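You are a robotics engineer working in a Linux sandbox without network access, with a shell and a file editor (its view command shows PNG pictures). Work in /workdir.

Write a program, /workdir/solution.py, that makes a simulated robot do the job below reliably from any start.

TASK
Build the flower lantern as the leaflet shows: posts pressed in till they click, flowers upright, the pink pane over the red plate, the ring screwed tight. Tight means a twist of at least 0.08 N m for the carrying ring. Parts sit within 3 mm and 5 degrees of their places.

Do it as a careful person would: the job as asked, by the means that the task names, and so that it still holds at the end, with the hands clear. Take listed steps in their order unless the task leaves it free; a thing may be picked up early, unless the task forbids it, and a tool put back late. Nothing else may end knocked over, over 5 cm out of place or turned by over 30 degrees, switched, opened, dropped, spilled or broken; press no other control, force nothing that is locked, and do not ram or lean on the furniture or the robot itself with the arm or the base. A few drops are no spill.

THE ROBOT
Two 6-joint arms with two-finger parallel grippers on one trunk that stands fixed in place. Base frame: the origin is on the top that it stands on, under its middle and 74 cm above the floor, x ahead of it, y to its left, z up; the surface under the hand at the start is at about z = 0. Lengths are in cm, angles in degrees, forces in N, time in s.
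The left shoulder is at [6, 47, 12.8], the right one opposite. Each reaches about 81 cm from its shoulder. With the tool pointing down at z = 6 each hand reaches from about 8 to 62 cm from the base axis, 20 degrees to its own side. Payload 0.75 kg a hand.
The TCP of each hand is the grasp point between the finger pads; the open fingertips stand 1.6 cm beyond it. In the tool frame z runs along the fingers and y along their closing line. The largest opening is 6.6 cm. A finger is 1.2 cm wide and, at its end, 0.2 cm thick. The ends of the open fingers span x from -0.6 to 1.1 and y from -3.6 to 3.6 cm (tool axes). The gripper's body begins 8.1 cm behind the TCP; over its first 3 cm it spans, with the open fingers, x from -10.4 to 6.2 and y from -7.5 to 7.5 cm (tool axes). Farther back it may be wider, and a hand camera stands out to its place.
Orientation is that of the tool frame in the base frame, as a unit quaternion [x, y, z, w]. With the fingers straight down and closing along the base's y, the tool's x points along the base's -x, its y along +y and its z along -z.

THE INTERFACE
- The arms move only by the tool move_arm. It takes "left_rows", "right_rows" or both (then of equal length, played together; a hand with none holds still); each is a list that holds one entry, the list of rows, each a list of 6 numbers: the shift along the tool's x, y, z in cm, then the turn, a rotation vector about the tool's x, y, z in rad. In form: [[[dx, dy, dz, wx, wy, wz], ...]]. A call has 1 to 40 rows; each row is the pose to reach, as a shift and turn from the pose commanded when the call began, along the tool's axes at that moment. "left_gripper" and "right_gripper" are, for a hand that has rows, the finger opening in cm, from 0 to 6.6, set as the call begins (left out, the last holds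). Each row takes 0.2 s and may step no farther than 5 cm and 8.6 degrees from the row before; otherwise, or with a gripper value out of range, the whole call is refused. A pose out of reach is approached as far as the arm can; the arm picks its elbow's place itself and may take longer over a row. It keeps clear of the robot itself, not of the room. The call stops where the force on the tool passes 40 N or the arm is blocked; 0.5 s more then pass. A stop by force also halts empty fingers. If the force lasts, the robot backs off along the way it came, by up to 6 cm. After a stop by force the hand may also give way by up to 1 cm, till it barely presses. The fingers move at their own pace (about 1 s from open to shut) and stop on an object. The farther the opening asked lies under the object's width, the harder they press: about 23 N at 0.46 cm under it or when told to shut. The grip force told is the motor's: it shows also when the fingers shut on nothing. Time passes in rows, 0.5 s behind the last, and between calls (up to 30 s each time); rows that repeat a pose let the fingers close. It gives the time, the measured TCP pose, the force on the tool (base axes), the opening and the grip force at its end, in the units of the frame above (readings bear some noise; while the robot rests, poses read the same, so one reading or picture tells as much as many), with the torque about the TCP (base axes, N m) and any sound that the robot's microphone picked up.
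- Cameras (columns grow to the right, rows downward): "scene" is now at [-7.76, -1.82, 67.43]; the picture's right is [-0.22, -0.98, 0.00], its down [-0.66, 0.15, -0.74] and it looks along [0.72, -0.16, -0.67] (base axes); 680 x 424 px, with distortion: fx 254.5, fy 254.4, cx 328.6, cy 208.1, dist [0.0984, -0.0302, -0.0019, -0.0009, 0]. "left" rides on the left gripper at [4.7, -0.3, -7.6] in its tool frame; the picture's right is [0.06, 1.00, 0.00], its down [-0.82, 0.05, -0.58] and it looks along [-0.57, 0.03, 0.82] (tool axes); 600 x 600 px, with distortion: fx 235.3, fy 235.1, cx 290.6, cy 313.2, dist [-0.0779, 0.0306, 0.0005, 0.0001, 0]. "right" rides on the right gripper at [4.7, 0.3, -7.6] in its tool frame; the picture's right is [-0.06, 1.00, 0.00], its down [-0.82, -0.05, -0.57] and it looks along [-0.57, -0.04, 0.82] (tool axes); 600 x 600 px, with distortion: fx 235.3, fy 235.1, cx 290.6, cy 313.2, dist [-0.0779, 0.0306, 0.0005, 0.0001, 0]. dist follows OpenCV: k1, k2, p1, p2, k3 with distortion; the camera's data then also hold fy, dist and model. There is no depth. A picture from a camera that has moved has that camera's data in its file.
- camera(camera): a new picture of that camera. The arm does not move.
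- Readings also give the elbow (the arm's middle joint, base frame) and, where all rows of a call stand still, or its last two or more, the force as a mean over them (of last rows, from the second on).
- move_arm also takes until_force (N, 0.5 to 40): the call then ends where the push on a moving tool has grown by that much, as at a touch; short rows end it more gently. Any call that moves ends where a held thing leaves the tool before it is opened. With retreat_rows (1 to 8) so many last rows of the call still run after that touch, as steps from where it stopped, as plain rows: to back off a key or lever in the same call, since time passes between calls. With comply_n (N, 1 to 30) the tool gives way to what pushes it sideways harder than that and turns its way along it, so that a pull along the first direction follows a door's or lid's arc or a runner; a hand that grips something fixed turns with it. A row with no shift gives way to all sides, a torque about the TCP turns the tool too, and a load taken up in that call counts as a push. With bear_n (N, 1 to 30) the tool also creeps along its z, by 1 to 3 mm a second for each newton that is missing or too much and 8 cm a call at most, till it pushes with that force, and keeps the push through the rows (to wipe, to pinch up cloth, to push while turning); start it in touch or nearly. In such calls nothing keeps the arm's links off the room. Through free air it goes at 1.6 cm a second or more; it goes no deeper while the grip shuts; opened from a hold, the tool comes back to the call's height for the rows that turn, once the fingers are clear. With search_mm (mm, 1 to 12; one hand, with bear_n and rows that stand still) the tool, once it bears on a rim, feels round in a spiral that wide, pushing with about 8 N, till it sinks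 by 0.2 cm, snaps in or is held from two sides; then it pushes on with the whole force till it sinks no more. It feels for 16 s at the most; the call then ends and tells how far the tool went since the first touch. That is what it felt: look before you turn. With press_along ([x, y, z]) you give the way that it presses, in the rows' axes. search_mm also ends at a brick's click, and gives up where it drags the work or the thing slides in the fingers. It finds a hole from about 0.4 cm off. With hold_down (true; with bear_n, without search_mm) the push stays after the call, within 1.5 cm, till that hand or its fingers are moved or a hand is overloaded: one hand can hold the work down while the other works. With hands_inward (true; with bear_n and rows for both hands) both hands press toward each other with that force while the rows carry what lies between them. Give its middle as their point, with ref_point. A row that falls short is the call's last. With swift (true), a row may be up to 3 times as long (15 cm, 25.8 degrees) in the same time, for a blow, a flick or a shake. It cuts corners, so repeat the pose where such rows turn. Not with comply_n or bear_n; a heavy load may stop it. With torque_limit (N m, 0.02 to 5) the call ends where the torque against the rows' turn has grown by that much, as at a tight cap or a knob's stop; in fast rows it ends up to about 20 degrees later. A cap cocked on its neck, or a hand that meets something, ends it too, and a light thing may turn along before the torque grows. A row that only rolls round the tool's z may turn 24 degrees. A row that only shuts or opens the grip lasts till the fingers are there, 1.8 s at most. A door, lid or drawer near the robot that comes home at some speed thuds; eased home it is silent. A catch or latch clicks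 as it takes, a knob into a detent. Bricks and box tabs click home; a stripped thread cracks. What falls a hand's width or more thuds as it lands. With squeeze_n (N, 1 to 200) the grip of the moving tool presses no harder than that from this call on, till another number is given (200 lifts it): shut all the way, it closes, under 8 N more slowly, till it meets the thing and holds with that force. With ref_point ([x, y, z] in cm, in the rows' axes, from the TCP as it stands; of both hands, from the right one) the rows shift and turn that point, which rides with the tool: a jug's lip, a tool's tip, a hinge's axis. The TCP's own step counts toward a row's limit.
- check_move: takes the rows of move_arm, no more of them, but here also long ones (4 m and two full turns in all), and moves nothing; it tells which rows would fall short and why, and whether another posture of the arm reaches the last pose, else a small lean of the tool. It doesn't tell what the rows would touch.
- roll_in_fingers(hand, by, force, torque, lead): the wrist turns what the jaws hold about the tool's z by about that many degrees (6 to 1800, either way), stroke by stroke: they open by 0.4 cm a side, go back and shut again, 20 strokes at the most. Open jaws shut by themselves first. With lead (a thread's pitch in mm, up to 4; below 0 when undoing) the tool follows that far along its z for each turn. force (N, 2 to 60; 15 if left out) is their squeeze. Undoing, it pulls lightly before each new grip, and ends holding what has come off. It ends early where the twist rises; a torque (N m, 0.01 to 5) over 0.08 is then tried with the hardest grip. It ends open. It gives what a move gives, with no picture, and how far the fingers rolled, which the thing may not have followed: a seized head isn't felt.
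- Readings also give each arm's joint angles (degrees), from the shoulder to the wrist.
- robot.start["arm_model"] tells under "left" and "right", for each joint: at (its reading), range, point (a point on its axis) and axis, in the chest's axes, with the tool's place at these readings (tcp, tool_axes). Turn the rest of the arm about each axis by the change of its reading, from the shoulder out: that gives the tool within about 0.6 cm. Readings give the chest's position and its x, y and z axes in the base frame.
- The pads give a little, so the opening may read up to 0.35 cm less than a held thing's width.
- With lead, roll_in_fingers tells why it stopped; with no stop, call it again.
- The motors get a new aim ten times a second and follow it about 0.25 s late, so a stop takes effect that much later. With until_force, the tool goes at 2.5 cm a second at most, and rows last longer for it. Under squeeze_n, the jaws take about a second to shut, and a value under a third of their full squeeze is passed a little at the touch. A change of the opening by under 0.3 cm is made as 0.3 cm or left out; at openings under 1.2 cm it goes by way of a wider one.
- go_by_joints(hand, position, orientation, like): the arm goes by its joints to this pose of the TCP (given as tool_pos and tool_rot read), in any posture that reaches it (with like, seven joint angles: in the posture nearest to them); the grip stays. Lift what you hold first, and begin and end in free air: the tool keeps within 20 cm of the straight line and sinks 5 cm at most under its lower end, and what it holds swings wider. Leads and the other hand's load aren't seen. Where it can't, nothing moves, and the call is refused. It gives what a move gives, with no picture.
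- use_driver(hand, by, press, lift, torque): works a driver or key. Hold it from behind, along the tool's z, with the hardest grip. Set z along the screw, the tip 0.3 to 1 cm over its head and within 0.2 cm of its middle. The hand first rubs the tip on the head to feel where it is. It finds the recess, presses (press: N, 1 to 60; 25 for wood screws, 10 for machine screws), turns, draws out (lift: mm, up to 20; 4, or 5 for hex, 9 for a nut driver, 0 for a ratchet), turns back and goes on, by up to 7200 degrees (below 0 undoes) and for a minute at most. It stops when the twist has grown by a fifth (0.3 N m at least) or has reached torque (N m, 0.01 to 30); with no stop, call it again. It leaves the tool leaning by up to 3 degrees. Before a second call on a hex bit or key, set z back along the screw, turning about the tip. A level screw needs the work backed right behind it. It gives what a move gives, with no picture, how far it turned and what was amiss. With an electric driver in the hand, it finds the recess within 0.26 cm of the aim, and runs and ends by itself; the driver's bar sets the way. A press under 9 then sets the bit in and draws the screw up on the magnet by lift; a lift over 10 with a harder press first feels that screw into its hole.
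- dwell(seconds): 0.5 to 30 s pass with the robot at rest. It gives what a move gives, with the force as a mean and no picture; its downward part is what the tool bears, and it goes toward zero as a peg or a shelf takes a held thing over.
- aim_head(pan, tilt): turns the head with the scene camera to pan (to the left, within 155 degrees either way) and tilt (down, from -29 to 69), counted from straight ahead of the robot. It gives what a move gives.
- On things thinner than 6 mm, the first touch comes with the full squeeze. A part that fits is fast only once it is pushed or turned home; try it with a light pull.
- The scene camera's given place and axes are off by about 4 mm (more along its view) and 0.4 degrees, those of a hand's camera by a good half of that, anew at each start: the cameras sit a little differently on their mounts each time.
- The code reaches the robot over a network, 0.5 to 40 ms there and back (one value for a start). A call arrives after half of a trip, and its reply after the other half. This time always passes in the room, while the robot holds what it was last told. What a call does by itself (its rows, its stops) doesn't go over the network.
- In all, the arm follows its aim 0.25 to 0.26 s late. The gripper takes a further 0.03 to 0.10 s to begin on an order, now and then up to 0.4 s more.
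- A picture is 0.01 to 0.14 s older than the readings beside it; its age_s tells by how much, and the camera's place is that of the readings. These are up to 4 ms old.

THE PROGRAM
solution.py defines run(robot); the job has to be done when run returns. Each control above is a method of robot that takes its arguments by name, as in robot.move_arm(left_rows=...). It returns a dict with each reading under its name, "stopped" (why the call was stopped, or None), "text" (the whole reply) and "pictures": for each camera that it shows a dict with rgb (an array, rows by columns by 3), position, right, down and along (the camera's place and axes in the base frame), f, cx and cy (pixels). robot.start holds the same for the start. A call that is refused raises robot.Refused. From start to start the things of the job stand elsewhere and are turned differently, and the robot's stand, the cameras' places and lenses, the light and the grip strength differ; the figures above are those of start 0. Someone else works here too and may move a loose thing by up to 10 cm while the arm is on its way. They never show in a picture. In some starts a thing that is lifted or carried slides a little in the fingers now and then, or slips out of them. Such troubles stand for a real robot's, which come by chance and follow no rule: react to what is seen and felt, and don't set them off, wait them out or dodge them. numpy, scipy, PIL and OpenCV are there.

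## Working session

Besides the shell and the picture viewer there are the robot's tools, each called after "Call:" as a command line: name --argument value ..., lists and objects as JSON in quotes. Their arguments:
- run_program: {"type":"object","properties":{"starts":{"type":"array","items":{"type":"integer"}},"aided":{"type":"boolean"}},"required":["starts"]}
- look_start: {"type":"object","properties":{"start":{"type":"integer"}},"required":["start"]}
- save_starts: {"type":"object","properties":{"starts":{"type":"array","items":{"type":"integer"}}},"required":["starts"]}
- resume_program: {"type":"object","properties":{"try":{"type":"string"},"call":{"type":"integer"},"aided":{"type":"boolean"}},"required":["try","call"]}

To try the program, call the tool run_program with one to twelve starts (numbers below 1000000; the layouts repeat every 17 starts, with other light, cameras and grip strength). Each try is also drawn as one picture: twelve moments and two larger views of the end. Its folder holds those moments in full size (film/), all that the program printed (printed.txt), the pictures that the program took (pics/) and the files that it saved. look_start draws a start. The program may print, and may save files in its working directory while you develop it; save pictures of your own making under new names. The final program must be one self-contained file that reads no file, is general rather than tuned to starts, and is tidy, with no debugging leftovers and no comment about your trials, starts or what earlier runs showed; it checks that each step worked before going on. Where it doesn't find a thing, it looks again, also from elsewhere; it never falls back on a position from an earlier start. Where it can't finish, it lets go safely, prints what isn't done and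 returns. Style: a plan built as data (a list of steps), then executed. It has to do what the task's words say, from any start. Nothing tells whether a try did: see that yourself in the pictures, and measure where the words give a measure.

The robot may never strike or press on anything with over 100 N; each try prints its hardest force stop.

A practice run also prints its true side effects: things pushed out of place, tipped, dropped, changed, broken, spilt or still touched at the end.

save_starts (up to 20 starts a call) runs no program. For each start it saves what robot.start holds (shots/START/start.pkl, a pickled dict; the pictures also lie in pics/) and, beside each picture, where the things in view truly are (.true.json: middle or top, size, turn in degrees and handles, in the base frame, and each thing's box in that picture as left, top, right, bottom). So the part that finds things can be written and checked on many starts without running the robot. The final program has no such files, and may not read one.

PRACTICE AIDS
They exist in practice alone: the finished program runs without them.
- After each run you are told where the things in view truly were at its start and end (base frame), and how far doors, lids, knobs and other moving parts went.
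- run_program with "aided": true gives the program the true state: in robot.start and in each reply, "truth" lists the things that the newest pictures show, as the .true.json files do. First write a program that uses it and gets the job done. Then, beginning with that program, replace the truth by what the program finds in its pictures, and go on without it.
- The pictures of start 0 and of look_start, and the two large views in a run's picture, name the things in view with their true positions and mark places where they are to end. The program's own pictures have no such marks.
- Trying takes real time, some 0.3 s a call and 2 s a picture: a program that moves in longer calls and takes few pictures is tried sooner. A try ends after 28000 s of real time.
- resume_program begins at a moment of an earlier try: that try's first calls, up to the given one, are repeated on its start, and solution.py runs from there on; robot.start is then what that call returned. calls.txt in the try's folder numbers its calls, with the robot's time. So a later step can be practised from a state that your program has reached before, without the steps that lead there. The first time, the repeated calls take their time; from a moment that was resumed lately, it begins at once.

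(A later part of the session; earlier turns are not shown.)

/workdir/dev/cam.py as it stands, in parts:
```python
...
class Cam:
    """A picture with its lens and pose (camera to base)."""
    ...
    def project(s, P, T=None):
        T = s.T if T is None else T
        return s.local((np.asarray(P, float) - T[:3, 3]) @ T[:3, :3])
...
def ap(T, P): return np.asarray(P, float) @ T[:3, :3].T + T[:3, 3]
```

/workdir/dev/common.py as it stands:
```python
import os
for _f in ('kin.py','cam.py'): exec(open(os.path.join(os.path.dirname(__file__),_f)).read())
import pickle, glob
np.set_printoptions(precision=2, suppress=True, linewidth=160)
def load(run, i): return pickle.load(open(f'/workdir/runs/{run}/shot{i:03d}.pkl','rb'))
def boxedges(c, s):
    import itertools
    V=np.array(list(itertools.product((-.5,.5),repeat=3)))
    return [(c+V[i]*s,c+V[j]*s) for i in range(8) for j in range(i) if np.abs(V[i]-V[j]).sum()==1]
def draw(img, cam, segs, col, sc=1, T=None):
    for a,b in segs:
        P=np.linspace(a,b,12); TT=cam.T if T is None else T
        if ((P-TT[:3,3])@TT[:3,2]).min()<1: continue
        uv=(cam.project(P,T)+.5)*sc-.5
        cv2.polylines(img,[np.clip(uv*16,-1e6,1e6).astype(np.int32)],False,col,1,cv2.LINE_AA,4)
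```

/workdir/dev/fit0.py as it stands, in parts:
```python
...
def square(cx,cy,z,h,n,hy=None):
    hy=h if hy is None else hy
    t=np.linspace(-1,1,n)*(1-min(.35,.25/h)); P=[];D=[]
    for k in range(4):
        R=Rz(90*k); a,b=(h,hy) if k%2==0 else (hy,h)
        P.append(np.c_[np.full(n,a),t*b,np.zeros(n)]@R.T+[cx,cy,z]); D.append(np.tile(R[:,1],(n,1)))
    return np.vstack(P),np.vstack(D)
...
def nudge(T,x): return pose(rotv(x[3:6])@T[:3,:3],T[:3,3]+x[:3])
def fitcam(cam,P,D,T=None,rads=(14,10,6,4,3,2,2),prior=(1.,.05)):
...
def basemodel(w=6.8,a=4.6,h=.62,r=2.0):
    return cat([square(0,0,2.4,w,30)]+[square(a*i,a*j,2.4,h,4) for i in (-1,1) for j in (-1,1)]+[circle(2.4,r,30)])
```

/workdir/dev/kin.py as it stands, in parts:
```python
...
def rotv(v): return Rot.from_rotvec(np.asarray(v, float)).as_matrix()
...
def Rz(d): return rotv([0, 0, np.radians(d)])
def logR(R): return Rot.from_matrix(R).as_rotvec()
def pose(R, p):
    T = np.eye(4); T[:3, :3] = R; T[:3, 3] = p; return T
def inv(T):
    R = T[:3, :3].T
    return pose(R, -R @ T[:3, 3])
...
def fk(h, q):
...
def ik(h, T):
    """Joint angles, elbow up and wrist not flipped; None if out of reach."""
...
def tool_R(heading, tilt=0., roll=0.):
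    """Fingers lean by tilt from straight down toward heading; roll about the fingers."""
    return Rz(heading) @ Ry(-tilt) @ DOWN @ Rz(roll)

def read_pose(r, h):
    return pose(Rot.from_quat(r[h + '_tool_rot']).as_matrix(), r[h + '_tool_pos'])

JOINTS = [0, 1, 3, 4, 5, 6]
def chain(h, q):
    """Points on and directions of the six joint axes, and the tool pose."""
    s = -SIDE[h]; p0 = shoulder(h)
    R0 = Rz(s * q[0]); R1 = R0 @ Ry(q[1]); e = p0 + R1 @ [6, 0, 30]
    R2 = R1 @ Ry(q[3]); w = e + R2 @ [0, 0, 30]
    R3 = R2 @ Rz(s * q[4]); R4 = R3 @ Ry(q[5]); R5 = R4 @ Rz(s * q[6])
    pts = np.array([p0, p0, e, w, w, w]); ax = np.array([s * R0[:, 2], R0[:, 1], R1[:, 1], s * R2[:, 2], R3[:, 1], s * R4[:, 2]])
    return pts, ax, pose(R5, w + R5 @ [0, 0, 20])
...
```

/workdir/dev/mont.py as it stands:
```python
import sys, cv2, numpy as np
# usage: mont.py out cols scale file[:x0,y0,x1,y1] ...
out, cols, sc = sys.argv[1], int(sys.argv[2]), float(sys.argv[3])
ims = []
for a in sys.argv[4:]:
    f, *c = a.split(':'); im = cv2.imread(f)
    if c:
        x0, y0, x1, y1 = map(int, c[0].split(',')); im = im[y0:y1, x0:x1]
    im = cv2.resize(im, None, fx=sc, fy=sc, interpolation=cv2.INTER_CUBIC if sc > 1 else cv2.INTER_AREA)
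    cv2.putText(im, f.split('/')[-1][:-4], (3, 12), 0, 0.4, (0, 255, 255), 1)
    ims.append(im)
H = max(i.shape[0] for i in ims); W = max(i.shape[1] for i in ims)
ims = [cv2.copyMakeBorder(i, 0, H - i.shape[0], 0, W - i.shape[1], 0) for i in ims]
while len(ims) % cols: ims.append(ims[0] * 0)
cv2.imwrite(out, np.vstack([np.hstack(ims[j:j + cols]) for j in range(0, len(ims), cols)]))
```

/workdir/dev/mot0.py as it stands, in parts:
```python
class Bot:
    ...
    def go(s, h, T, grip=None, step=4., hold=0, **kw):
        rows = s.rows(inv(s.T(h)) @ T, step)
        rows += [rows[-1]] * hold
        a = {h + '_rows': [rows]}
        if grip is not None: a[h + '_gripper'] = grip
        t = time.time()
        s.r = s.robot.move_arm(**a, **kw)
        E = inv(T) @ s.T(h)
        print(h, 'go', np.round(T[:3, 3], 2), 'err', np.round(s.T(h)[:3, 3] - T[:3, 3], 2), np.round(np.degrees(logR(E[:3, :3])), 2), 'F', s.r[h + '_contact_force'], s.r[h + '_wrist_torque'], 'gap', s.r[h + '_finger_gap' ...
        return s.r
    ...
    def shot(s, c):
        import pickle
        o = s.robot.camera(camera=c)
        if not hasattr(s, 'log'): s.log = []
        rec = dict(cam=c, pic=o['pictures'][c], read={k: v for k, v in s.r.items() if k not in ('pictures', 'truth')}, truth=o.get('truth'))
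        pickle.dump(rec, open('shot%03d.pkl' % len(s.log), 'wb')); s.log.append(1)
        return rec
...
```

```bash
cd /workdir/dev && cat > t.py <<'EOF'
from fit0 import *
import itertools
out={}
def seed(c,B):
    # coarse rotation search on dark holes / orange area
    rgb=cv2.GaussianBlur(c.rgb,(0,0),1.5).astype(float); o=((rgb[...,0]-rgb[...,2])/(rgb.sum(2)+1)>.22).astype(np.float32)
    o=cv2.GaussianBlur(o,(0,0),2)
    Pi=ap(B,square(0,0,2.4,6.3,10)[0]); Po=ap(B,square(0,0,1.2,8.3,10)[0]); best=None
    for a in itertools.product(np.radians(np.arange(-7,7.1,1)),repeat=3):
        T=nudge(c.T,np.r_[0,0,0,a]); f=lambda P:o[tuple(np.clip(c.project(P,T)[:,::-1].astype(int),0,599).T)].sum()
        s=f(Pi)-f(Po)-np.dot(a,a)*50
        if best is None or s>best[0]: best=(s,T)
    return best[1]
for run in ('005_start0','005_start2','005_start14'):
  for i in range(54):
    s=load(run,i); c=Cam(s['pic'])
    t=[t for t in s['truth'] if t['name']=='lantern base'][0]
    B=pose(Rz(t['yaw']),(*t['centre'][:2],0))
    P,D=basemodel(a=4.7); P=ap(B,P); D=D@B[:3,:3].T
    T,x,r,ok,m,n=fitcam(c,P,D,seed(c,B),rads=(8,6,4,3,2,2))
    h=s['cam']; Tr=read_pose(s['read'],h); X=inv(Tr)@c.T; Tt=T@inv(X); E=inv(Tr)@Tt
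    if run=='005_start2': print(run,h,np.round(s['read'][h+'_joint angles']),'tcp err w',Tt[:3,3]-Tr[:3,3],'rot err tool',np.degrees(logR(E[:3,:3])),'%.2f'%np.median(np.abs(r)),ok.sum())
    out.setdefault((run,h),[]).append(dict(Tr=Tr,X=X,T=T,r=np.median(np.abs(r)),n=ok.sum(),read=s['read'],P=P[ok],m=m[ok],nn=n[ok],cam={k:v for k,v in s['pic'].items() if k!='rgb'}))
pickle.dump(out,open('cal.pkl','wb'))
EOF
time python3 t.py
```

```text
005_start2 left [39. 17.  0. 71. 16. 67.  7.] tcp err w [0.15 0.4  0.39] rot err tool [ 2.76  0.38 -0.93] 0.09 214
005_start2 left [ 60.  14.   0.  78. -12.  64.  39.] tcp err w [-0.06  0.59 -0.09] rot err tool [ 2.06  2.19 -1.09] 0.09 214
005_start2 left [45. 20.  0. 61.  4. 82.  4.] tcp err w [0.   0.38 0.11] rot err tool [ 3.14  0.16 -0.14] 0.10 214
005_start2 left [ 60.  32.   0.  52.  -9.  84. -29.] tcp err w [-0.02  0.38 -0.08] rot err tool [ 2.96 -1.45 -0.08] 0.09 214
005_start2 left [ 60.  32.   0.  54.  -9.  84. -29.] tcp err w [-0.02  0.35 -0.08] rot err tool [ 2.91 -1.35 -0.1 ] 0.08 211
005_start2 left [46.  6.  0. 83.  8. 68. -2.] tcp err w [-0.01  0.31  0.32] rot err tool [ 2.73 -0.08 -0.89] 0.07 214
005_start2 left [ 56.   7.   0.  84. -11.  71.  18.] tcp err w [-0.16  0.45 -0.04] rot err tool [ 2.65  1.17 -0.76] 0.09 176
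005_start2 left [57. 29.  0. 59. -5. 83. 74.] tcp err w [-0.26  0.58 -0.01] rot err tool [ 0.67  3.25 -0.11] 0.10 194
005_start2 left [58. 34.  0. 50. -2. 86. 44.] tcp err w [-0.15  0.57  0.01] rot err tool [ 2.17  2.4  -0.11] 0.08 205
005_start2 left [59. 40.  0. 39. -2. 92. 44.] tcp err w [-0.1   0.58 -0.01] rot err tool [2.23 2.42 0.38] 0.08 208
005_start2 left [51. 39.  0. 43. -0. 99. 47.] tcp err w [-0.14  0.52  0.16] rot err tool [2.14 2.61 0.85] 0.09 172
005_start2 left [ 61.  33.   0.  51. -10.  86.  99.] tcp err w [-0.33  0.55 -0.15] rot err tool [-0.87  3.18  0.09] 0.11 210
005_start2 left [ 56.  23.   0.  76. -22.  58. -13.] tcp err w [ 0.16  0.6  -0.17] rot err tool [ 2.56 -0.11 -1.44] 0.12 157
005_start2 left [ 54.  25.   0.  58.  -0.  82. -11.] tcp err w [0.04 0.36 0.08] rot err tool [ 2.92 -0.48 -0.16] 0.08 214
005_start2 left [ 54.  26.   0.  56.  -0.  83. -11.] tcp err w [0.   0.39 0.09] rot err tool [ 3.12 -0.55 -0.14] 0.09 214
005_start2 left [58. 28.  0. 46. -6. 85. 77.] tcp err w [-0.25  0.49 -0.09] rot err tool [0.35 3.04 0.07] 0.09 214
005_start2 left [ 42.  14.   0.  85.  17.  54. -68.] tcp err w [0.37 0.26 0.44] rot err tool [ 0.78 -2.4  -1.61] 0.09 214
005_start2 left [54. 22.  0. 64.  1. 74. 37.] tcp err w [-0.03  0.48  0.09] rot err tool [ 2.28  2.06 -0.62] 0.08 214
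005_start2 left [51. 24.  0. 60.  6. 72. 27.] tcp err w [0.01 0.46 0.17] rot err tool [ 2.43  1.41 -0.7 ] 0.08 214
005_start2 left [52. 26.  0. 57.  6. 72. 27.] tcp err w [0.01 0.43 0.18] rot err tool [ 2.5   1.43 -0.62] 0.08 214
005_start2 left [49. 18.  0. 78.  8. 66. -8.] tcp err w [0.11 0.3  0.27] rot err tool [ 2.78 -0.37 -1.01] 0.09 214
005_start2 left [51. 33.  0. 42.  8. 87. 12.] tcp err w [0.02 0.5  0.16] rot err tool [3.13 0.71 0.3 ] 0.07 214
005_start2 left [51. 29.  0. 68. 15. 58. 37.] tcp err w [0.2  0.51 0.27] rot err tool [ 2.03  1.6  -1.32] 0.13 204
005_start2 left [45. 30.  0. 64. 20. 64. 14.] tcp err w [0.21 0.43 0.36] rot err tool [ 2.77  0.63 -1.01] 0.09 214
005_start2 left [45. 33.  0. 61. 21. 65. 13.] tcp err w [0.21 0.47 0.37] rot err tool [ 2.88  0.54 -1.06] 0.12 206
005_start2 left [ 54.  19.   0.  74.  -8.  70. -30.] tcp err w [ 0.01  0.33 -0.01] rot err tool [ 2.66 -1.29 -0.9 ] 0.08 196
005_start2 left [54. 25.  0. 60. -4. 76. 23.] tcp err w [-0.02  0.48  0.04] rot err tool [ 2.67  1.43 -0.48] 0.09 214
005_start2 right [ 68.  27.   0.  69. -27.  65.  59.] tcp err w [-0.69  0.89  0.21] rot err tool [-1.77 -1.14  0.29] 0.13 211
005_start2 right [46. 18.  0. 73.  1. 76. 47.] tcp err w [-0.33  0.68  0.14] rot err tool [-1.57 -1.93  0.33] 0.10 214
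005_start2 right [46. 14.  0. 78.  0. 83. 45.] tcp err w [-0.36  0.73 -0.  ] rot err tool [-1.56 -1.85  0.41] 0.09 193
005_start2 right [53. 18.  0. 58. -3. 99.  7.] tcp err w [-0.44  0.7  -0.08] rot err tool [-0.44 -2.69  0.3 ] 0.12 214
005_start2 right [ 53.  20.   0.  55.  -3. 100.   7.] tcp err w [-0.39  0.78 -0.  ] rot err tool [-0.3  -2.47  0.23] 0.12 214
005_start2 right [ 47.  15.   0.  80.   6.  55. -52.] tcp err w [-0.49  0.66  0.33] rot err tool [ 2.07 -1.59  0.43] 0.13 192
005_start2 right [ 57.  19.   0.  72. -15.  76.  87.] tcp err w [-0.54  0.75  0.09] rot err tool [-2.33 -0.4   0.23] 0.12 213
005_start2 right [ 34.  13.   0.  88.  22.  58. -84.] tcp err w [-0.35  0.56  0.27] rot err tool [ 2.62 -0.15  0.33] 0.13 186
005_start2 right [ 48.  24.   0.  50.   6.  98. -70.] tcp err w [-0.46  0.81 -0.01] rot err tool [ 2.23 -1.18  0.34] 0.14 214
005_start2 right [ 48.  25.   0.  48.   6.  99. -70.] tcp err w [-0.5   0.72 -0.05] rot err tool [ 2.43 -1.22  0.35] 0.14 214
005_start2 right [ 45.  16.   0.  77.   7.  76. -56.] tcp err w [-0.5   0.81  0.05] rot err tool [ 2.2  -1.52  0.33] 0.12 214
005_start2 right [ 38.  11.   0.  86.  15.  58. -90.] tcp err w [-0.41  0.65  0.26] rot err tool [2.46 0.03 0.38] 0.11 181
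005_start2 right [54. 38.  0. 44. -0. 95. 11.] tcp err w [-0.42  0.86 -0.07] rot err tool [-0.3  -2.35  0.19] 0.15 202
005_start2 right [ 41.  -1.   0.  90.  17.  62. -64.] tcp err w [-0.37  0.64  0.37] rot err tool [ 2.27 -1.19  0.33] 0.10 214
005_start2 right [ 41.  -2.   0.  91.  18.  62. -64.] tcp err w [-0.38  0.62  0.33] rot err tool [ 2.23 -1.16  0.36] 0.11 214
005_start2 right [ 46.   6.   0.  93.  -5.  45. -52.] tcp err w [-0.6   0.72  0.39] rot err tool [ 1.96 -1.66  0.54] 0.11 191
005_start2 right [ 64.  15.   0.  81. -23.  66.  31.] tcp err w [-0.62  0.92  0.18] rot err tool [-1.1  -2.05  0.31] 0.11 214
005_start2 right [ 59.  17.   0.  70. -17.  84.  88.] tcp err w [-0.6   0.77  0.03] rot err tool [-2.24 -0.46  0.33] 0.10 214
005_start2 right [ 55.  36.   0.  49.  -0.  94. -29.] tcp err w [-0.46  0.92 -0.09] rot err tool [ 1.17 -2.01  0.36] 0.19 208
005_start2 right [ 55.  34.   0.  53.  -0.  93. -30.] tcp err w [-0.48  0.93 -0.06] rot err tool [ 1.2  -2.05  0.38] 0.14 205
005_start2 right [54. 21.  0. 56. -7. 87. 39.] tcp err w [-0.51  0.72  0.15] rot err tool [-1.47 -2.16  0.31] 0.09 214
005_start2 right [36. -2.  0. 96. 28. 62. 13.] tcp err w [-0.18  0.51  0.25] rot err tool [-0.28 -2.56  0.23] 0.11 214
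005_start2 right [ 55.  14.   0.  69.  -2.  74. -50.] tcp err w [-0.6   0.91  0.25] rot err tool [ 1.84 -1.5   0.36] 0.11 211
005_start2 right [ 50.  -5.   0. 112.  -3.  39. -30.] tcp err w [-0.59  0.84  0.45] rot err tool [ 1.34 -2.02  0.33] 0.14 214
005_start2 right [ 51.  -7.   0. 114.  -4.  39. -28.] tcp err w [-0.57  0.85  0.48] rot err tool [ 1.2  -2.03  0.3 ] 0.12 214
005_start2 right [ 50.   7.   0.  91. -10.  61. -10.] tcp err w [-0.49  0.85  0.19] rot err tool [ 0.58 -2.51  0.36] 0.11 202
005_start2 right [45. 17.  0. 78.  8. 69. -2.] tcp err w [-0.36  0.67  0.17] rot err tool [ 0.4  -2.55  0.18] 0.11 214
real	4m4.299s
user	4m1.537s
sys	0m1.695s
```

```bash
cd /workdir/dev && cat > t.py <<'EOF'
from fit0 import *
out=pickle.load(open('cal.pkl','rb'))
def grav(h,q):
    pts,ax,F=chain(h,q)
    g=lambda p:-np.cross(ax,p-pts)[:,2]/100*9.81
    return .8*g((pts[1]+pts[2])/2)*[0,1,0,0,0,0]+.8*g((pts[2]+pts[3])/2)*[0,1,1,0,0,0]+.9*g(F[:3,3]-11*F[:3,2])
for (run,h),L in out.items():
    L=[l for l in L if l['r']<.2 and l['n']>150]
    Q=[ik(h,l['Tr']) for l in L]; G=[grav(h,q) for q in Q]
    for mode in (0,1,2):
        def f(x):
            R=[]
            for l,q,g in zip(L,Q,G):
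                q=q.copy(); q[JOINTS]+=x[:6]+(x[18:24]*g if mode>1 else 0)
                T=fk(h,q); 
                if mode>0: T=pose(rotv(np.radians(x[15:18])),x[6:9])@pose(np.eye(3),[40,0,0])@pose(np.eye(3),[-40,0,0])@T
                T=T@l['X']@pose(rotv(np.radians(x[12:15])),x[9:12])
                E=inv(l['T'])@T
                pb=np.array([41,-3,2.4]); d=ap(inv(T),pb)-ap(inv(l['T']),pb)
                R.append(np.r_[d/.03,np.degrees(logR(E[:3,:3]))/.1])
            return np.r_[np.ravel(R),x[:6]/5,x[6:9]/1,x[9:12]/.2,x[12:15]/.25,x[15:18]/[.02,.02,.3],x[18:24]/1]
        o=least_squares(f,np.zeros(24)); x=o.x; R=o.fun[:-24].reshape(-1,6)
        print(run[4:],h,len(L),'dq',x[:6],'b',x[6:9],'cam',x[9:15],'c',x[19:23] if mode>1 else '','res',R.std(0)*[.03,.03,.03,.1,.1,.1])
EOF
time python3 t.py
```

```text
start0 left 27 dq [-1.56  0.33 -0.66  2.83  2.21  2.02] b [-0.  0. -0.] cam [-0.13  0.17 -0.05 -0.1   0.2   0.14] c  res [0.05 0.06 0.05 0.22 0.11 0.12]
start0 left 27 dq [-0.85  0.04 -0.41  2.84  2.27  2.68] b [ 0.71  0.39 -0.14] cam [-0.22  0.12 -0.1  -0.18  0.27  0.24] c  res [0.02 0.03 0.03 0.11 0.1  0.1 ]
start0 left 27 dq [-0.84  0.22 -0.89  2.84  2.3   2.68] b [ 0.69  0.42 -0.15] cam [-0.21  0.15 -0.14 -0.17  0.27  0.24] c [-0.01  0.09 -0.2  -0.14] res [0.02 0.03 0.03 0.11 0.09 0.1 ]
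start0 right 25 dq [ 0.51  0.35 -0.12 -1.53 -0.26  0.25] b [-0. -0. -0.] cam [ 0.16  0.11 -0.32  0.04  0.27  0.16] c  res [0.04 0.05 0.03 0.2  0.13 0.12]
start0 right 25 dq [ 0.2   0.24  0.22 -1.48 -0.44 -0.02] b [-0.17  0.25  0.16] cam [ 0.11  0.04 -0.25  0.05  0.34  0.21] c  res [0.03 0.04 0.04 0.14 0.12 0.11]
start0 right 25 dq [ 0.2   0.44  0.8  -1.48 -0.49 -0.02] b [-0.19  0.22  0.16] cam [ 0.11  0.05 -0.27  0.05  0.33  0.21] c [-0.02 -0.16 -0.1   0.19] res [0.03 0.03 0.04 0.14 0.11 0.11]
start2 left 27 dq [-1.25 -0.26  0.21  3.5   0.44 -1.53] b [-0. -0. -0.] cam [ 0.3  -0.01 -0.05 -0.11 -0.01 -0.06] c  res [0.06 0.06 0.04 0.13 0.1  0.07]
start2 left 27 dq [-0.78  0.29 -0.43  3.43  0.32 -1.09] b [0.13 0.62 0.15] cam [0.2  0.01 0.06 0.02 0.06 0.01] c  res [0.03 0.02 0.03 0.07 0.06 0.06]
start2 left 27 dq [-0.79 -0.   -0.57  3.43  0.32 -1.09] b [0.16 0.59 0.13] cam [0.2  0.   0.08 0.02 0.07 0.02] c [ 0.02  0.07  0.07 -0.02] res [0.03 0.02 0.03 0.07 0.06 0.06]
start2 right 27 dq [ 0.74 -0.88  1.28  0.14 -2.62  0.98] b [-0. -0. -0.] cam [ 0.15 -0.03  0.09 -0.19 -0.27 -0.28] c  res [0.08 0.11 0.07 0.33 0.14 0.21]
start2 right 27 dq [-0.13  0.05 -0.06  0.04 -2.34  0.15] b [-1.08  0.2  -0.07] cam [-0.    0.03  0.12 -0.18 -0.05 -0.05] c  res [0.03 0.02 0.03 0.14 0.09 0.09]
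start2 right 27 dq [-0.14  0.03 -0.1   0.04 -2.33  0.14] b [-1.08  0.21 -0.04] cam [-0.    0.01  0.15 -0.19 -0.05 -0.05] c [-0.    0.02  0.14 -0.  ] res [0.03 0.02 0.03 0.14 0.09 0.08]
start14 left 27 dq [ 0.56  0.19 -0.17 -1.14 -0.08 -3.33] b [-0.  0.  0.] cam [ 0.06 -0.06 -0.36 -0.   -0.05 -0.02] c  res [0.04 0.03 0.04 0.1  0.08 0.07]
start14 left 27 dq [ 0.55  0.4  -0.6  -1.15  0.03 -3.34] b [-0.12  0.12 -0.08] cam [ 0.04 -0.01 -0.34  0.07 -0.03 -0.  ] c  res [0.03 0.03 0.03 0.09 0.06 0.07]
start14 left 27 dq [ 0.56  0.27 -1.15 -1.13  0.05 -3.33] b [-0.1   0.14  0.02] cam [ 0.04 -0.09 -0.24  0.05 -0.02  0.  ] c [0.01 0.15 0.3  0.08] res [0.03 0.03 0.03 0.08 0.07 0.06]
start14 right 27 dq [ 1.03 -0.35  0.36 -1.57 -1.37  1.64] b [-0.  0. -0.] cam [-0.18  0.03 -0.07 -0.25 -0.11 -0.03] c  res [0.06 0.06 0.05 0.28 0.13 0.15]
start14 right 27 dq [ 0.4   0.11 -0.42 -1.6  -1.11  1.09] b [-0.68  0.23 -0.07] cam [-0.22  0.09 -0.02 -0.19 -0.01  0.03] c  res [0.02 0.03 0.05 0.2  0.09 0.11]
start14 right 27 dq [ 0.38  0.4  -1.17 -1.59 -1.11  1.07] b [-0.75  0.16  0.01] cam [-0.22  0.08  0.01 -0.19 -0.01  0.02] c [-0.02  0.14 -0.05 -0.01] res [0.02 0.02 0.04 0.2  0.09 0.11]
real	0m42.773s
user	0m42.609s
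sys	0m0.177s
```

```bash
cd /workdir/dev && cat > e4.py <<'EOF'
def run(robot):
    np.set_printoptions(precision=2, suppress=True, linewidth=160)
    b = Bot(robot); h = 'right'
    cmd = {}
    def mv(T, hold=0, step=4, say=True, **kw):
        rows = b.rows(inv(cmd[h]) @ T, step); rows += [rows[-1]] * hold
        b.r = robot.move_arm(**{h + '_rows': [rows]}, **kw); cmd[h] = T
        if say: rep()
    def rep():
        T = cmd[h]; M = b.T(h)
        print(T[:3, 3], 'err', M[:3, 3] - T[:3, 3], 'jerr', (ik(h, M) - ik(h, T))[JOINTS], b.r[h + '_contact_force'], b.r['stopped'] or '')
    b.go('left', pose(tool_R(0), (36, 25, 26)))
    T = pose(tool_R(50, 25), (42, -5, 22))
    b.r = robot.go_by_joints(hand=h, position=list(T[:3, 3]), orientation=list(Rot.from_matrix(T[:3, :3]).as_quat())); cmd[h] = T; rep()
    for t in (1, 3, 10):
        b.r = robot.dwell(seconds=t); rep()
    for d in [(0, 0, -.2)] * 6 + [(0, 0, .2)] * 8 + [(.15, .15, 0)] * 5 + [(-.15, -.15, 0)] * 6 + [(.08, -.08, 0)] * 3 + [(-.08, .08, 0)] * 4:
        T = pose(T[:3, :3], T[:3, 3] + d); mv(T)
    mv(pose(tool_R(50, 15), (42.7, -1.8, 8)), right_gripper=0)
    mv(pose(tool_R(50, 15), (42.7, -1.8, 3.3)), step=1)
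    b.shot('right')
    mv(pose(tool_R(50, 15), (38, -9.5, 3.3)), step=.5)
    b.shot('right')
    mv(pose(tool_R(50, 15), (38, -9.5, 15)))
    b.shot('scene')
EOF
cat kin.py cam.py mot0.py e4.py > ../solution.py
```

```text
(no output)
```

Call:
run_program --starts '[0]' --aided true

```text
start 0: the program ran to its end; ended at 50 s after 44 calls; force stops 0; side effects: none; picture: runs/006_start0/film.png
truly, at the start (base frame, cm): lantern base middle [42.7, -1.8, 1.2], turned 169.0 degrees; blue flower pane middle [41.5, 21.2, 6.5], turned 86.0 degrees; yellow flower pane middle [54.3, 20.4, 6.5], turned 86.0 degrees; green flower pane middle [35.1, 21.6, 6.5], turned 86.0 degrees; pink flower pane middle [47.9, 20.8, 6.5], turned 86.0 degrees; lantern roof middle [49.1, -38.2, 4.3], turned 85.0 degrees; grooved corner post middle [37.5, -43.0, 7.5], turned 86.0 degrees; grooved corner post middle [37.9, -37.4, 7.5], turned 86.0 degrees; grooved corner post middle [38.4, -31.9, 7.5], turned 86.0 degrees; grooved corner post middle [38.8, -26.3, 7.5], turned 86.0 degrees; carrying ring middle [39.6, 33.3, 3.1], turned 86.0 degrees; post rack board middle [47.1, -35.3, 1.2], turned 86.0 degrees; flower lantern leaflet middle [17.5, -8.7, 13.3], turned 90.0 degrees; pane rack board middle [45.2, 26.0, 1.4], turned 86.0 degrees
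truly, at the end (base frame, cm): lantern base middle [38.2, -8.6, 1.2], turned 176.0 degrees; blue flower pane middle [41.5, 21.2, 6.5], turned 86.0 degrees; yellow flower pane middle [54.3, 20.4, 6.5], turned 86.0 degrees; green flower pane middle [35.1, 21.6, 6.5], turned 86.0 degrees; pink flower pane middle [47.9, 20.8, 6.5], turned 86.0 degrees; lantern roof middle [49.1, -38.2, 4.3], turned 85.0 degrees; grooved corner post middle [37.5, -43.0, 7.5], turned 86.0 degrees; grooved corner post middle [37.9, -37.4, 7.5], turned 86.0 degrees; grooved corner post middle [38.4, -31.9, 7.5], turned 86.0 degrees; grooved corner post middle [38.8, -26.3, 7.5], turned 86.0 degrees; carrying ring middle [39.6, 33.3, 3.1], turned 86.0 degrees; flower lantern leaflet middle [17.5, -8.7, 13.3], turned 90.0 degrees; pane rack board middle [45.2, 26.0, 1.4], turned 86.0 degrees; post rack board middle [47.1, -35.3, 1.2], turned 86.0 degrees
5.  22.2] err [-0.14 -0.07 -1.05] jerr [ 0.06  0.31  1.23  0.02 -0.51 -0.04] [-8.8, -10.7, -5.7] 
[42.  -5.  22.4] err [-0.16 -0.1  -1.21] jerr [ 0.02  0.37  1.38  0.13 -0.5  -0.05] [-9.2, -9.1, -6.3] 
[42.15 -4.85 22.4 ] err [-0.17 -0.08 -0.92] jerr [ 0.08  0.25  1.09  0.01 -0.3  -0.02] [-9.6, -11.7, -5.2] 
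[42.3 -4.7 22.4] err [-0.17 -0.08 -0.89] jerr [ 0.08  0.24  1.03  0.01 -0.24 -0.02] [-11.3, -12.2, -5.8] 
[42.45 -4.55 22.4 ] err [-0.17 -0.04 -0.92] jerr [ 0.11  0.31  0.99 -0.   -0.26  0.01] [-10.3, -12.0, -7.3] 
[42.6 -4.4 22.4] err [-0.17 -0.01 -0.95] jerr [ 0.13  0.35  0.98 -0.01 -0.29  0.04] [-10.4, -11.6, -5.4] 
[42.75 -4.25 22.4 ] err [-0.22 -0.06 -0.92] jerr [ 0.14  0.17  1.2  -0.02 -0.34  0.04] [-11.5, -12.1, -5.5] 
[42.6 -4.4 22.4] err [-0.05  0.03 -1.03] jerr [ 0.08  0.74  0.46 -0.06  0.01  0.04] [4.8, 6.6, 5.2] 
[42.45 -4.55 22.4 ] err [ 0.    0.11 -1.39] jerr [ 0.07  1.2   0.31  0.    0.05 -0.08] [7.7, 10.6, 5.0] 
[42.3 -4.7 22.4] err [ 0.07  0.14 -1.98] jerr [ 0.03  1.79  0.35  0.04  0.06 -0.08] [13.2, 15.7, 4.2] 
[42.15 -4.85 22.4 ] err [ 0.06  0.11 -2.02] jerr [ 0.04  1.83  0.33 -0.02  0.18 -0.06] [12.7, 15.6, 4.3] 
[42.  -5.  22.4] err [ 0.09  0.08 -1.97] jerr [-0.04  1.71  0.47  0.07  0.01 -0.15] [13.5, 16.2, 4.9] 
[41.85 -5.15 22.4 ] err [ 0.1   0.08 -2.06] jerr [-0.03  1.84  0.42  0.    0.08 -0.13] [13.8, 15.4, 4.3] 
[41.93 -5.23 22.4 ] err [ 0.01  0.15 -2.05] jerr [ 0.11  1.83  0.42 -0.06  0.09  0.02] [10.2, 13.5, 2.1] 
[42.01 -5.31 22.4 ] err [-0.07  0.23 -2.04] jerr [ 0.25  1.84  0.37 -0.12  0.12  0.17] [7.0, 9.9, 0.0] 
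[42.09 -5.39 22.4 ] err [-0.02  0.21 -2.  ] jerr [ 0.17  1.77  0.44 -0.03 -0.03  0.07] [9.0, 10.8, 1.5] 
[42.01 -5.31 22.4 ] err [ 0.06  0.12 -1.98] jerr [ 0.02  1.74  0.46  0.03 -0.01 -0.09] [6.4, 8.1, 0.5] 
[41.93 -5.23 22.4 ] err [ 0.14  0.04 -1.96] jerr [-0.11  1.72  0.45  0.09  0.02 -0.24] [1.1, 1.0, -3.7] 
[41.85 -5.15 22.4 ] err [ 0.25 -0.02 -1.96] jerr [-0.26  1.78  0.35  0.16  0.06 -0.4 ] [2.5, 3.2, -2.7] 
[41.77 -5.07 22.4 ] err [ 0.18 -0.03 -1.94] jerr [-0.25  1.62  0.59  0.25 -0.07 -0.28] [7.3, 8.7, -0.1] 
[42.7 -1.8  8. ] err [-0.4  -0.49 -0.82] jerr [-0.02  0.04  1.27  0.07  0.23  0.19] [-7.6, -11.7, -0.2] 
[42.7 -1.8  3.3] err [-0.17 -0.09 -0.26] jerr [0.05 0.13 0.18 0.07 0.2  0.2 ] [1.4, 2.6, 7.6] 
[38.  -9.5  3.3] err [-0.1  0.6 -0.3] jerr [ 0.58  0.78 -0.59 -0.15 -0.5   0.03] [10.4, 13.5, 3.8] 
[38.  -9.5 15. ] err [-0.34 -0.48 -2.1 ] jerr [-0.01  1.12  2.05 -0.15 -0.91  0.05] [1.5, 1.7, -5.8]
```

```bash
cd /workdir; head -20 runs/006_start0/printed.txt
```

```text
left go [36. 25. 26.] err [ 0.21 -0.18 -0.31] [-0.11  0.34 -0.34] F [10.5, -8.0, 4.6] [-0.01, -0.18, 0.07] gap 6.59 None clk 1.6 rt 2.6 []
[42. -5. 22.] err [-0.4  -0.2  -0.95] jerr [ 0.2   0.12  1.21 -0.05  0.24  0.06] [-8.3, -9.5, -4.5] 
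[42. -5. 22.] err [-0.32 -0.14 -0.9 ] jerr [ 0.18  0.15  1.13 -0.05  0.03  0.14] [-9.2, -9.0, -2.5] 
[42. -5. 22.] err [-0.25 -0.11 -0.89] jerr [ 0.15  0.22  1.04 -0.08 -0.07  0.07] [-7.4, -8.0, -3.0] 
[42. -5. 22.] err [-0.18 -0.07 -0.92] jerr [ 0.07  0.36  0.89  0.06 -0.11 -0.03] [-4.8, -4.4, -0.8] 
[42.  -5.  21.8] err [-0.15 -0.04 -0.71] jerr [ 0.09  0.4   0.44  0.    0.19 -0.  ] [-1.8, -0.6, 2.3] 
[42.  -5.  21.6] err [-0.08  0.04 -0.51] jerr [ 0.1   0.41  0.14 -0.04  0.13  0.02] [0.5, 1.5, 4.9] 
[42.  -5.  21.4] err [-0.09  0.03 -0.53] jerr [ 0.09  0.46  0.08  0.02  0.25 -0.01] [1.9, 3.3, 4.3] 
[42.  -5.  21.2] err [-0.11  0.01 -0.69] jerr [ 0.11  0.5   0.28 -0.06  0.15  0.03] [1.7, 3.1, 4.0] 
[42. -5. 21.] err [-0.08  0.03 -0.56] jerr [ 0.08  0.48  0.1   0.02  0.2  -0.02] [3.1, 2.4, 4.4] 
[42.  -5.  20.8] err [-0.13 -0.01 -0.76] jerr [ 0.07  0.41  0.56  0.07 -0.09 -0.04] [2.9, 3.5, 4.8] 
[42. -5. 21.] err [-0.15 -0.03 -0.93] jerr [ 0.05  0.41  0.86  0.13 -0.28 -0.07] [-9.0, -10.7, -5.1] 
[42.  -5.  21.2] err [-0.15 -0.07 -1.13] jerr [ 0.03  0.51  1.02  0.13 -0.29 -0.1 ] [-5.0, -5.4, -3.5] 
[42.  -5.  21.4] err [-0.17 -0.04 -1.13] jerr [ 0.07  0.52  1.    0.12 -0.29 -0.05] [-8.1, -9.5, -6.6] 
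[42.  -5.  21.6] err [-0.19 -0.07 -1.11] jerr [ 0.07  0.44  1.08  0.1  -0.27  0.  ] [-7.4, -8.4, -5.2] 
[42.  -5.  21.8] err [-0.1  -0.05 -0.99] jerr [ 0.04  0.44  0.92  0.03 -0.32 -0.07] [-9.2, -10.3, -5.5] 
[42. -5. 22.] err [-0.14 -0.03 -1.03] jerr [ 0.09  0.4   1.06  0.01 -0.42 -0.01] [-10.4, -10.1, -5.6] 
[42.  -5.  22.2] err [-0.14 -0.07 -1.05] jerr [ 0.06  0.31  1.23  0.02 -0.51 -0.04] [-8.8, -10.7, -5.7] 
[42.  -5.  22.4] err [-0.16 -0.1  -1.21] jerr [ 0.02  0.37  1.38  0.13 -0.5  -0.05] [-9.2, -9.1, -6.3] 
[42.15 -4.85 22.4 ] err [-0.17 -0.08 -0.92] jerr [ 0.08  0.25  1.09  0.01 -0.3  -0.02] [-9.6, -11.7, -5.2] 
```

```bash
cd /workdir/dev && cat > arm.py <<'EOF'

PLAY = np.array([.10, .65, 0, .40, .15, .20, .20])   # half width of each joint's friction band, degrees
SAG = np.array([0, -.9, 0, -.6, 0, 0, 0])
class Arm:
    def __init__(s, bot, h):
        s.bot = bot; s.h = h
        s.dq = np.zeros(7); s.shift = np.zeros(3)
        s.q = ik(h, read_pose(bot.r, h)); s.wind = np.zeros(7)
    def true(s, q=None):
        T = fk(s.h, (s.q if q is None else q) + s.dq); T[:3, 3] += s.shift
        return T
    def solve(s, T):
        q = ik(s.h, pose(T[:3, :3], T[:3, 3] - s.shift))
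        return None if q is None else q - s.dq
    def sync(s, sent=None):
        q = ik(s.h, read_pose(s.bot.r, s.h))
        if q is None: q = np.array(s.bot.r[s.h + '_joint angles'])
        moved = q - s.q
        s.wind = np.clip(s.wind + (0 if sent is None else sent) - moved, -PLAY, PLAY)
        if sent is not None:
            s.wind = np.where(np.abs(moved) > .3, PLAY * np.sign(moved), s.wind)
        s.q = q
    def play(s, path, grip=None, hold=0, **kw):
        """Runs through joint vectors, one a row, leading each joint by its friction."""
        start = s.q + s.wind; base = inv(fk(s.h, start + SAG)); wind = s.wind.copy(); last = s.q; rows = []
        for q in path:
            d = q - last; last = q
            wind = np.where(np.abs(d) > .02, PLAY * np.sign(d), wind)
            D = base @ fk(s.h, q + wind + SAG)
            rows.append([float(x) for x in np.r_[D[:3, 3], logR(D[:3, :3])]])
        rows += [rows[-1]] * hold
        a = {s.h + '_rows': [rows]}
        if grip is not None: a[s.h + '_gripper'] = grip
        s.bot.r = s.bot.robot.move_arm(**a, **kw)
        s.sync(last + wind - start)
        return s.bot.r
    def line(s, T, step=2.5, turn=5.):
        A = s.true(); v = logR(A[:3, :3].T @ T[:3, :3]); d = T[:3, 3] - A[:3, 3]
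        n = int(max(1, np.ceil(np.linalg.norm(d) / step), np.ceil(np.degrees(np.linalg.norm(v)) / turn)))
        return [s.solve(pose(A[:3, :3] @ rotv(v * k / n), A[:3, 3] + d * k / n)) for k in range(1, n + 1)]
    def go(s, T, step=2.5, **kw):
        p = s.line(T, step)
        for i in range(0, len(p), 30): r = s.play(p[i:i + 30], **kw)
        return r
    def swing(s, T, **kw):
        q = s.solve(T); q0 = s.q
        n = int(max(1, np.ceil(max(np.abs(q - q0).max() / 4, np.abs(q - q0).sum() / 6))))
        p = [q0 + (q - q0) * k / n for k in range(1, n + 1)]
        for i in range(0, len(p), 25): r = s.play(p[i:i + 25], **kw)
        return r
    def err(s, T, tip=(0, 0, 0)):
        A = s.true()
        return ap(A, tip) - ap(T, tip), np.degrees(logR(A[:3, :3] @ T[:3, :3].T))
    def say(s, tag, T=None):
        r = s.bot.r; h = s.h
        print(tag, s.true()[:3, 3], *(s.err(T) if T is not None else ()), 'F', r[h + '_contact_force'], 'gap', r[h + '_finger_gap'], r[h + '_finger_force'], r['stopped'] or '', r.get('sound') or '')
EOF
cat > e5.py <<'EOF'
def run(robot):
    np.set_printoptions(precision=2, suppress=True, linewidth=160)
    b = Bot(robot); L = Arm(b, 'left'); R = Arm(b, 'right')
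    R.dq[JOINTS] = [0.2, 0.24, 0.22, -1.48, -0.44, -0.02]; R.shift[:] = [-0.17, 0.25, 0.16]
    L.dq[JOINTS] = [-0.85, 0.04, -0.41, 2.84, 2.27, 2.68]; L.shift[:] = [0.71, 0.39, -0.14]
    def fine(A, T, n=3, **kw):
        A.go(T, **kw); A.say('go', T)
        for i in range(n):
            A.go(T); A.say('  fix', T)
    L.swing(pose(tool_R(-70, 30), (38, 10, 24)))
    G = tool_R(-4, 15); P = np.array([38.8, -26.3, 12.3])
    fine(R, pose(G, P + [0, 0, 6]), right_gripper=4); b.shot('right')
    fine(R, pose(G, P), step=1); b.shot('right')
    R.play([R.q], grip=0, hold=5); R.say('shut'); b.shot('right')
    R.go(pose(G, P + [0, 0, 5]), step=.5); R.say('up'); b.shot('right')
    R.go(pose(G, (37, -20, 22)))
    L.go(pose(tool_R(-90, 35), (37, 0, 16))); b.shot('left')
    R.go(pose(G, (37, -11, 24))); b.shot('left'); b.shot('right')
    R.go(pose(tool_R(60, 50), (37, -9, 24))); b.shot('left')
    R.go(pose(tool_R(90, 70), (37, -13, 20))); b.shot('left')
    b.shot('scene')
    print(b.r['text'])
EOF
cat kin.py cam.py mot0.py arm.py e5.py > ../solution.py
```

```text
(no output)
```

Call:
run_program --starts '[0]' --aided true

```text
start 0: the program ran to its end; ended at 31 s after 27 calls; force stops 0; side effects: ln post3 is still touched; picture: runs/007_start0/film.png
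truly, at the start (base frame, cm): lantern base middle [42.7, -1.8, 1.2], turned 169.0 degrees; blue flower pane middle [41.5, 21.2, 6.5], turned 86.0 degrees; yellow flower pane middle [54.3, 20.4, 6.5], turned 86.0 degrees; green flower pane middle [35.1, 21.6, 6.5], turned 86.0 degrees; pink flower pane middle [47.9, 20.8, 6.5], turned 86.0 degrees; lantern roof middle [49.1, -38.2, 4.3], turned 85.0 degrees; grooved corner post middle [37.5, -43.0, 7.5], turned 86.0 degrees; grooved corner post middle [37.9, -37.4, 7.5], turned 86.0 degrees; grooved corner post middle [38.4, -31.9, 7.5], turned 86.0 degrees; grooved corner post middle [38.8, -26.3, 7.5], turned 86.0 degrees; carrying ring middle [39.6, 33.3, 3.1], turned 86.0 degrees; post rack board middle [47.1, -35.3, 1.2], turned 86.0 degrees; flower lantern leaflet middle [17.5, -8.7, 13.3], turned 90.0 degrees; pane rack board middle [45.2, 26.0, 1.4], turned 86.0 degrees
truly, at the end (base frame, cm): lantern base middle [42.7, -1.8, 1.2], turned 169.0 degrees; flameless votive light middle [63.4, 25.9, 2.5], turned 104.0 degrees; blue flower pane middle [41.5, 21.2, 6.5], turned 86.0 degrees; yellow flower pane middle [54.3, 20.4, 6.5], turned 86.0 degrees; green flower pane middle [35.1, 21.6, 6.5], turned 86.0 degrees; pink flower pane middle [47.9, 20.8, 6.5], turned 86.0 degrees; lantern roof middle [49.1, -38.2, 4.3], turned 85.0 degrees; grooved corner post middle [37.5, -43.0, 7.5], turned 86.0 degrees; grooved corner post middle [37.9, -37.4, 7.5], turned 86.0 degrees; grooved corner post middle [38.4, -31.9, 7.5], turned 86.0 degrees; grooved corner post middle [37.1, -9.4, 17.7], turned -179.0 degrees; carrying ring middle [39.6, 33.3, 3.1], turned 86.0 degrees; flower lantern leaflet middle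 [17.5, -8.7, 13.3], turned 90.0 degrees; post rack board middle [47.1, -35.3, 1.2], turned 86.0 degrees; pane rack board middle [45.2, 26.0, 1.4], turned 86.0 degrees
go [ 38.76 -26.18  18.08] [-0.04  0.12 -0.22] [ 0.07  0.55 -0.14] F [0.8, -0.9, 4.5] gap 4.0 0.1  
  fix [ 38.84 -26.29  18.09] [ 0.04  0.01 -0.21] [-0.35  0.11  0.28] F [9.1, 6.7, 2.0] gap 4.0 0.2  
  fix [ 38.83 -26.33  18.43] [ 0.03 -0.03  0.13] [ 0.03 -0.26 -0.03] F [4.3, 2.6, -4.6] gap 4.0 0.1  
  fix [ 38.77 -26.23  18.27] [-0.03  0.07 -0.03] [ 0.15  0.09 -0.01] F [-5.2, -3.0, -1.6] gap 4.0 0.0  
go [ 38.67 -26.45  12.17] [-0.13 -0.15 -0.13] [-0.31  0.17 -0.03] F [0.9, 0.4, 4.6] gap 4.0 0.1  
  fix [ 38.87 -26.19  12.2 ] [ 0.07  0.11 -0.1 ] [0.03 0.03 0.01] F [-5.7, -3.8, -0.7] gap 4.0 0.0  
  fix [ 38.85 -26.36  12.41] [ 0.05 -0.06  0.11] [ 0.13 -0.09  0.02] F [8.9, 6.9, -2.1] gap 4.0 0.1  
  fix [ 38.73 -26.54  12.21] [-0.07 -0.24 -0.09] [-0.19  0.04 -0.13] F [0.5, 0.2, 5.0] gap 4.0 0.1  
shut [ 38.58 -26.5   11.91] F [-3.9, -3.5, 0.3] gap 1.74 22.8  
up [ 38.89 -26.29  17.68] F [2.3, 1.9, -7.4] gap 1.74 23.0  
clock: 31.0
left_tool_pos: [36.55, -0.74, 15.82]
left_tool_rot: [0.701, 0.648, -0.185, 0.233]
left_contact_force: [-5.5, 7.5, -0.5]
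left_wrist_torque: [0.16, 0.03, -0.03]
left_finger_gap: 6.59
left_finger_force: 0.0
left_joint angles: [50.8, 23.8, 0.0, 76.9, 24.0, 52.4, -53.9]
left_elbow: [17.1, 33.42, 37.89]
right_tool_pos: [37.49, -13.24, 20.7]
right_tool_rot: [-0.572, 0.577, 0.41, 0.415]
right_contact_force: [-7.3, -2.2, 0.6]
right_wrist_torque: [-0.29, -0.1, -0.13]
right_finger_gap: 1.74
right_finger_force: 22.8
right_joint angles: [25.4, 5.3, 0.0, 114.8, 85.4, 58.7, -114.7]
right_elbow: [13.8, -43.3, 42.11]
right joints allow a turn about the tool's z of: [290.0, -60.0]
chest position: [-0.01, -0.01, 12.81]
chest axes: [[1.0, 0.0, 0.0], [0.0, 1.0, 0.0], [0.0, 0.0, 1.0]]
head pan, tilt: [-12.5, 42.2]
```

```bash
cd /workdir; P=runs/007_start0/pics; python3 dev/mont.py v/a.png 3 1 $(for f in $(ls $P/0*t.png | tail -n +3); do echo $f:80,60,520,420; done)
```

```text
(no output)
```

View /workdir/v/a.png

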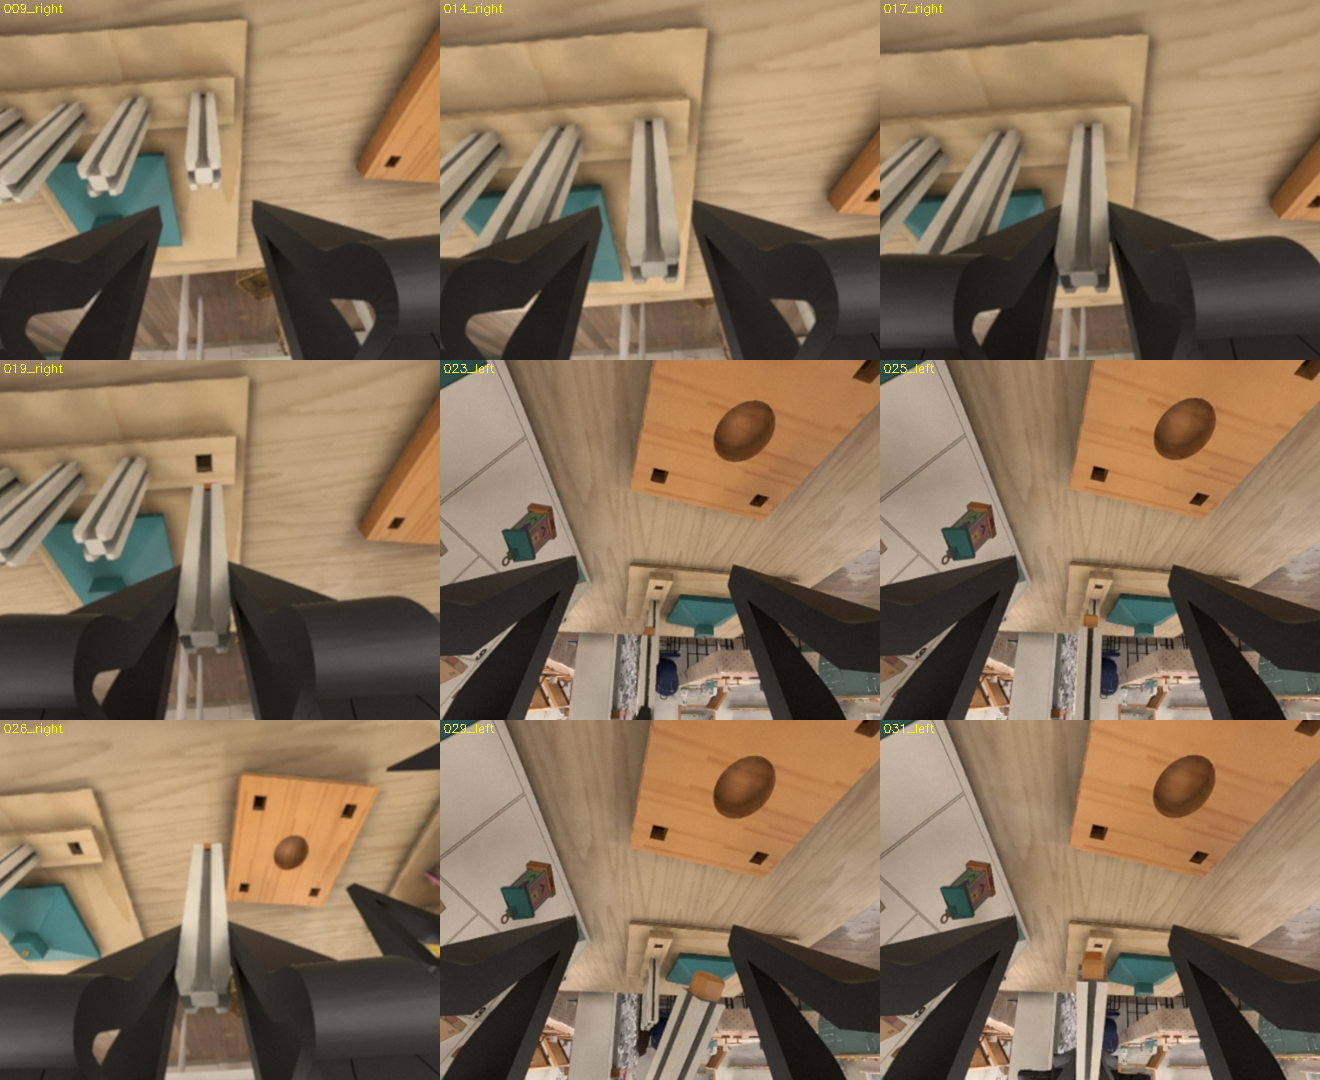

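```bash
cd /workdir; P=runs/007_start0/pics; python3 dev/mont.py v/a.png 3 4 $P/029_left.png:290,290,390,390 $P/031_left.png:245,275,345,375 $P/025_left.png:245,285,345,385  $P/014_right.png:245,265,345,365 $P/026_right.png:235,150,335,250  $P/009_right.png:150,180,250,280
```

```text
(no output)
```

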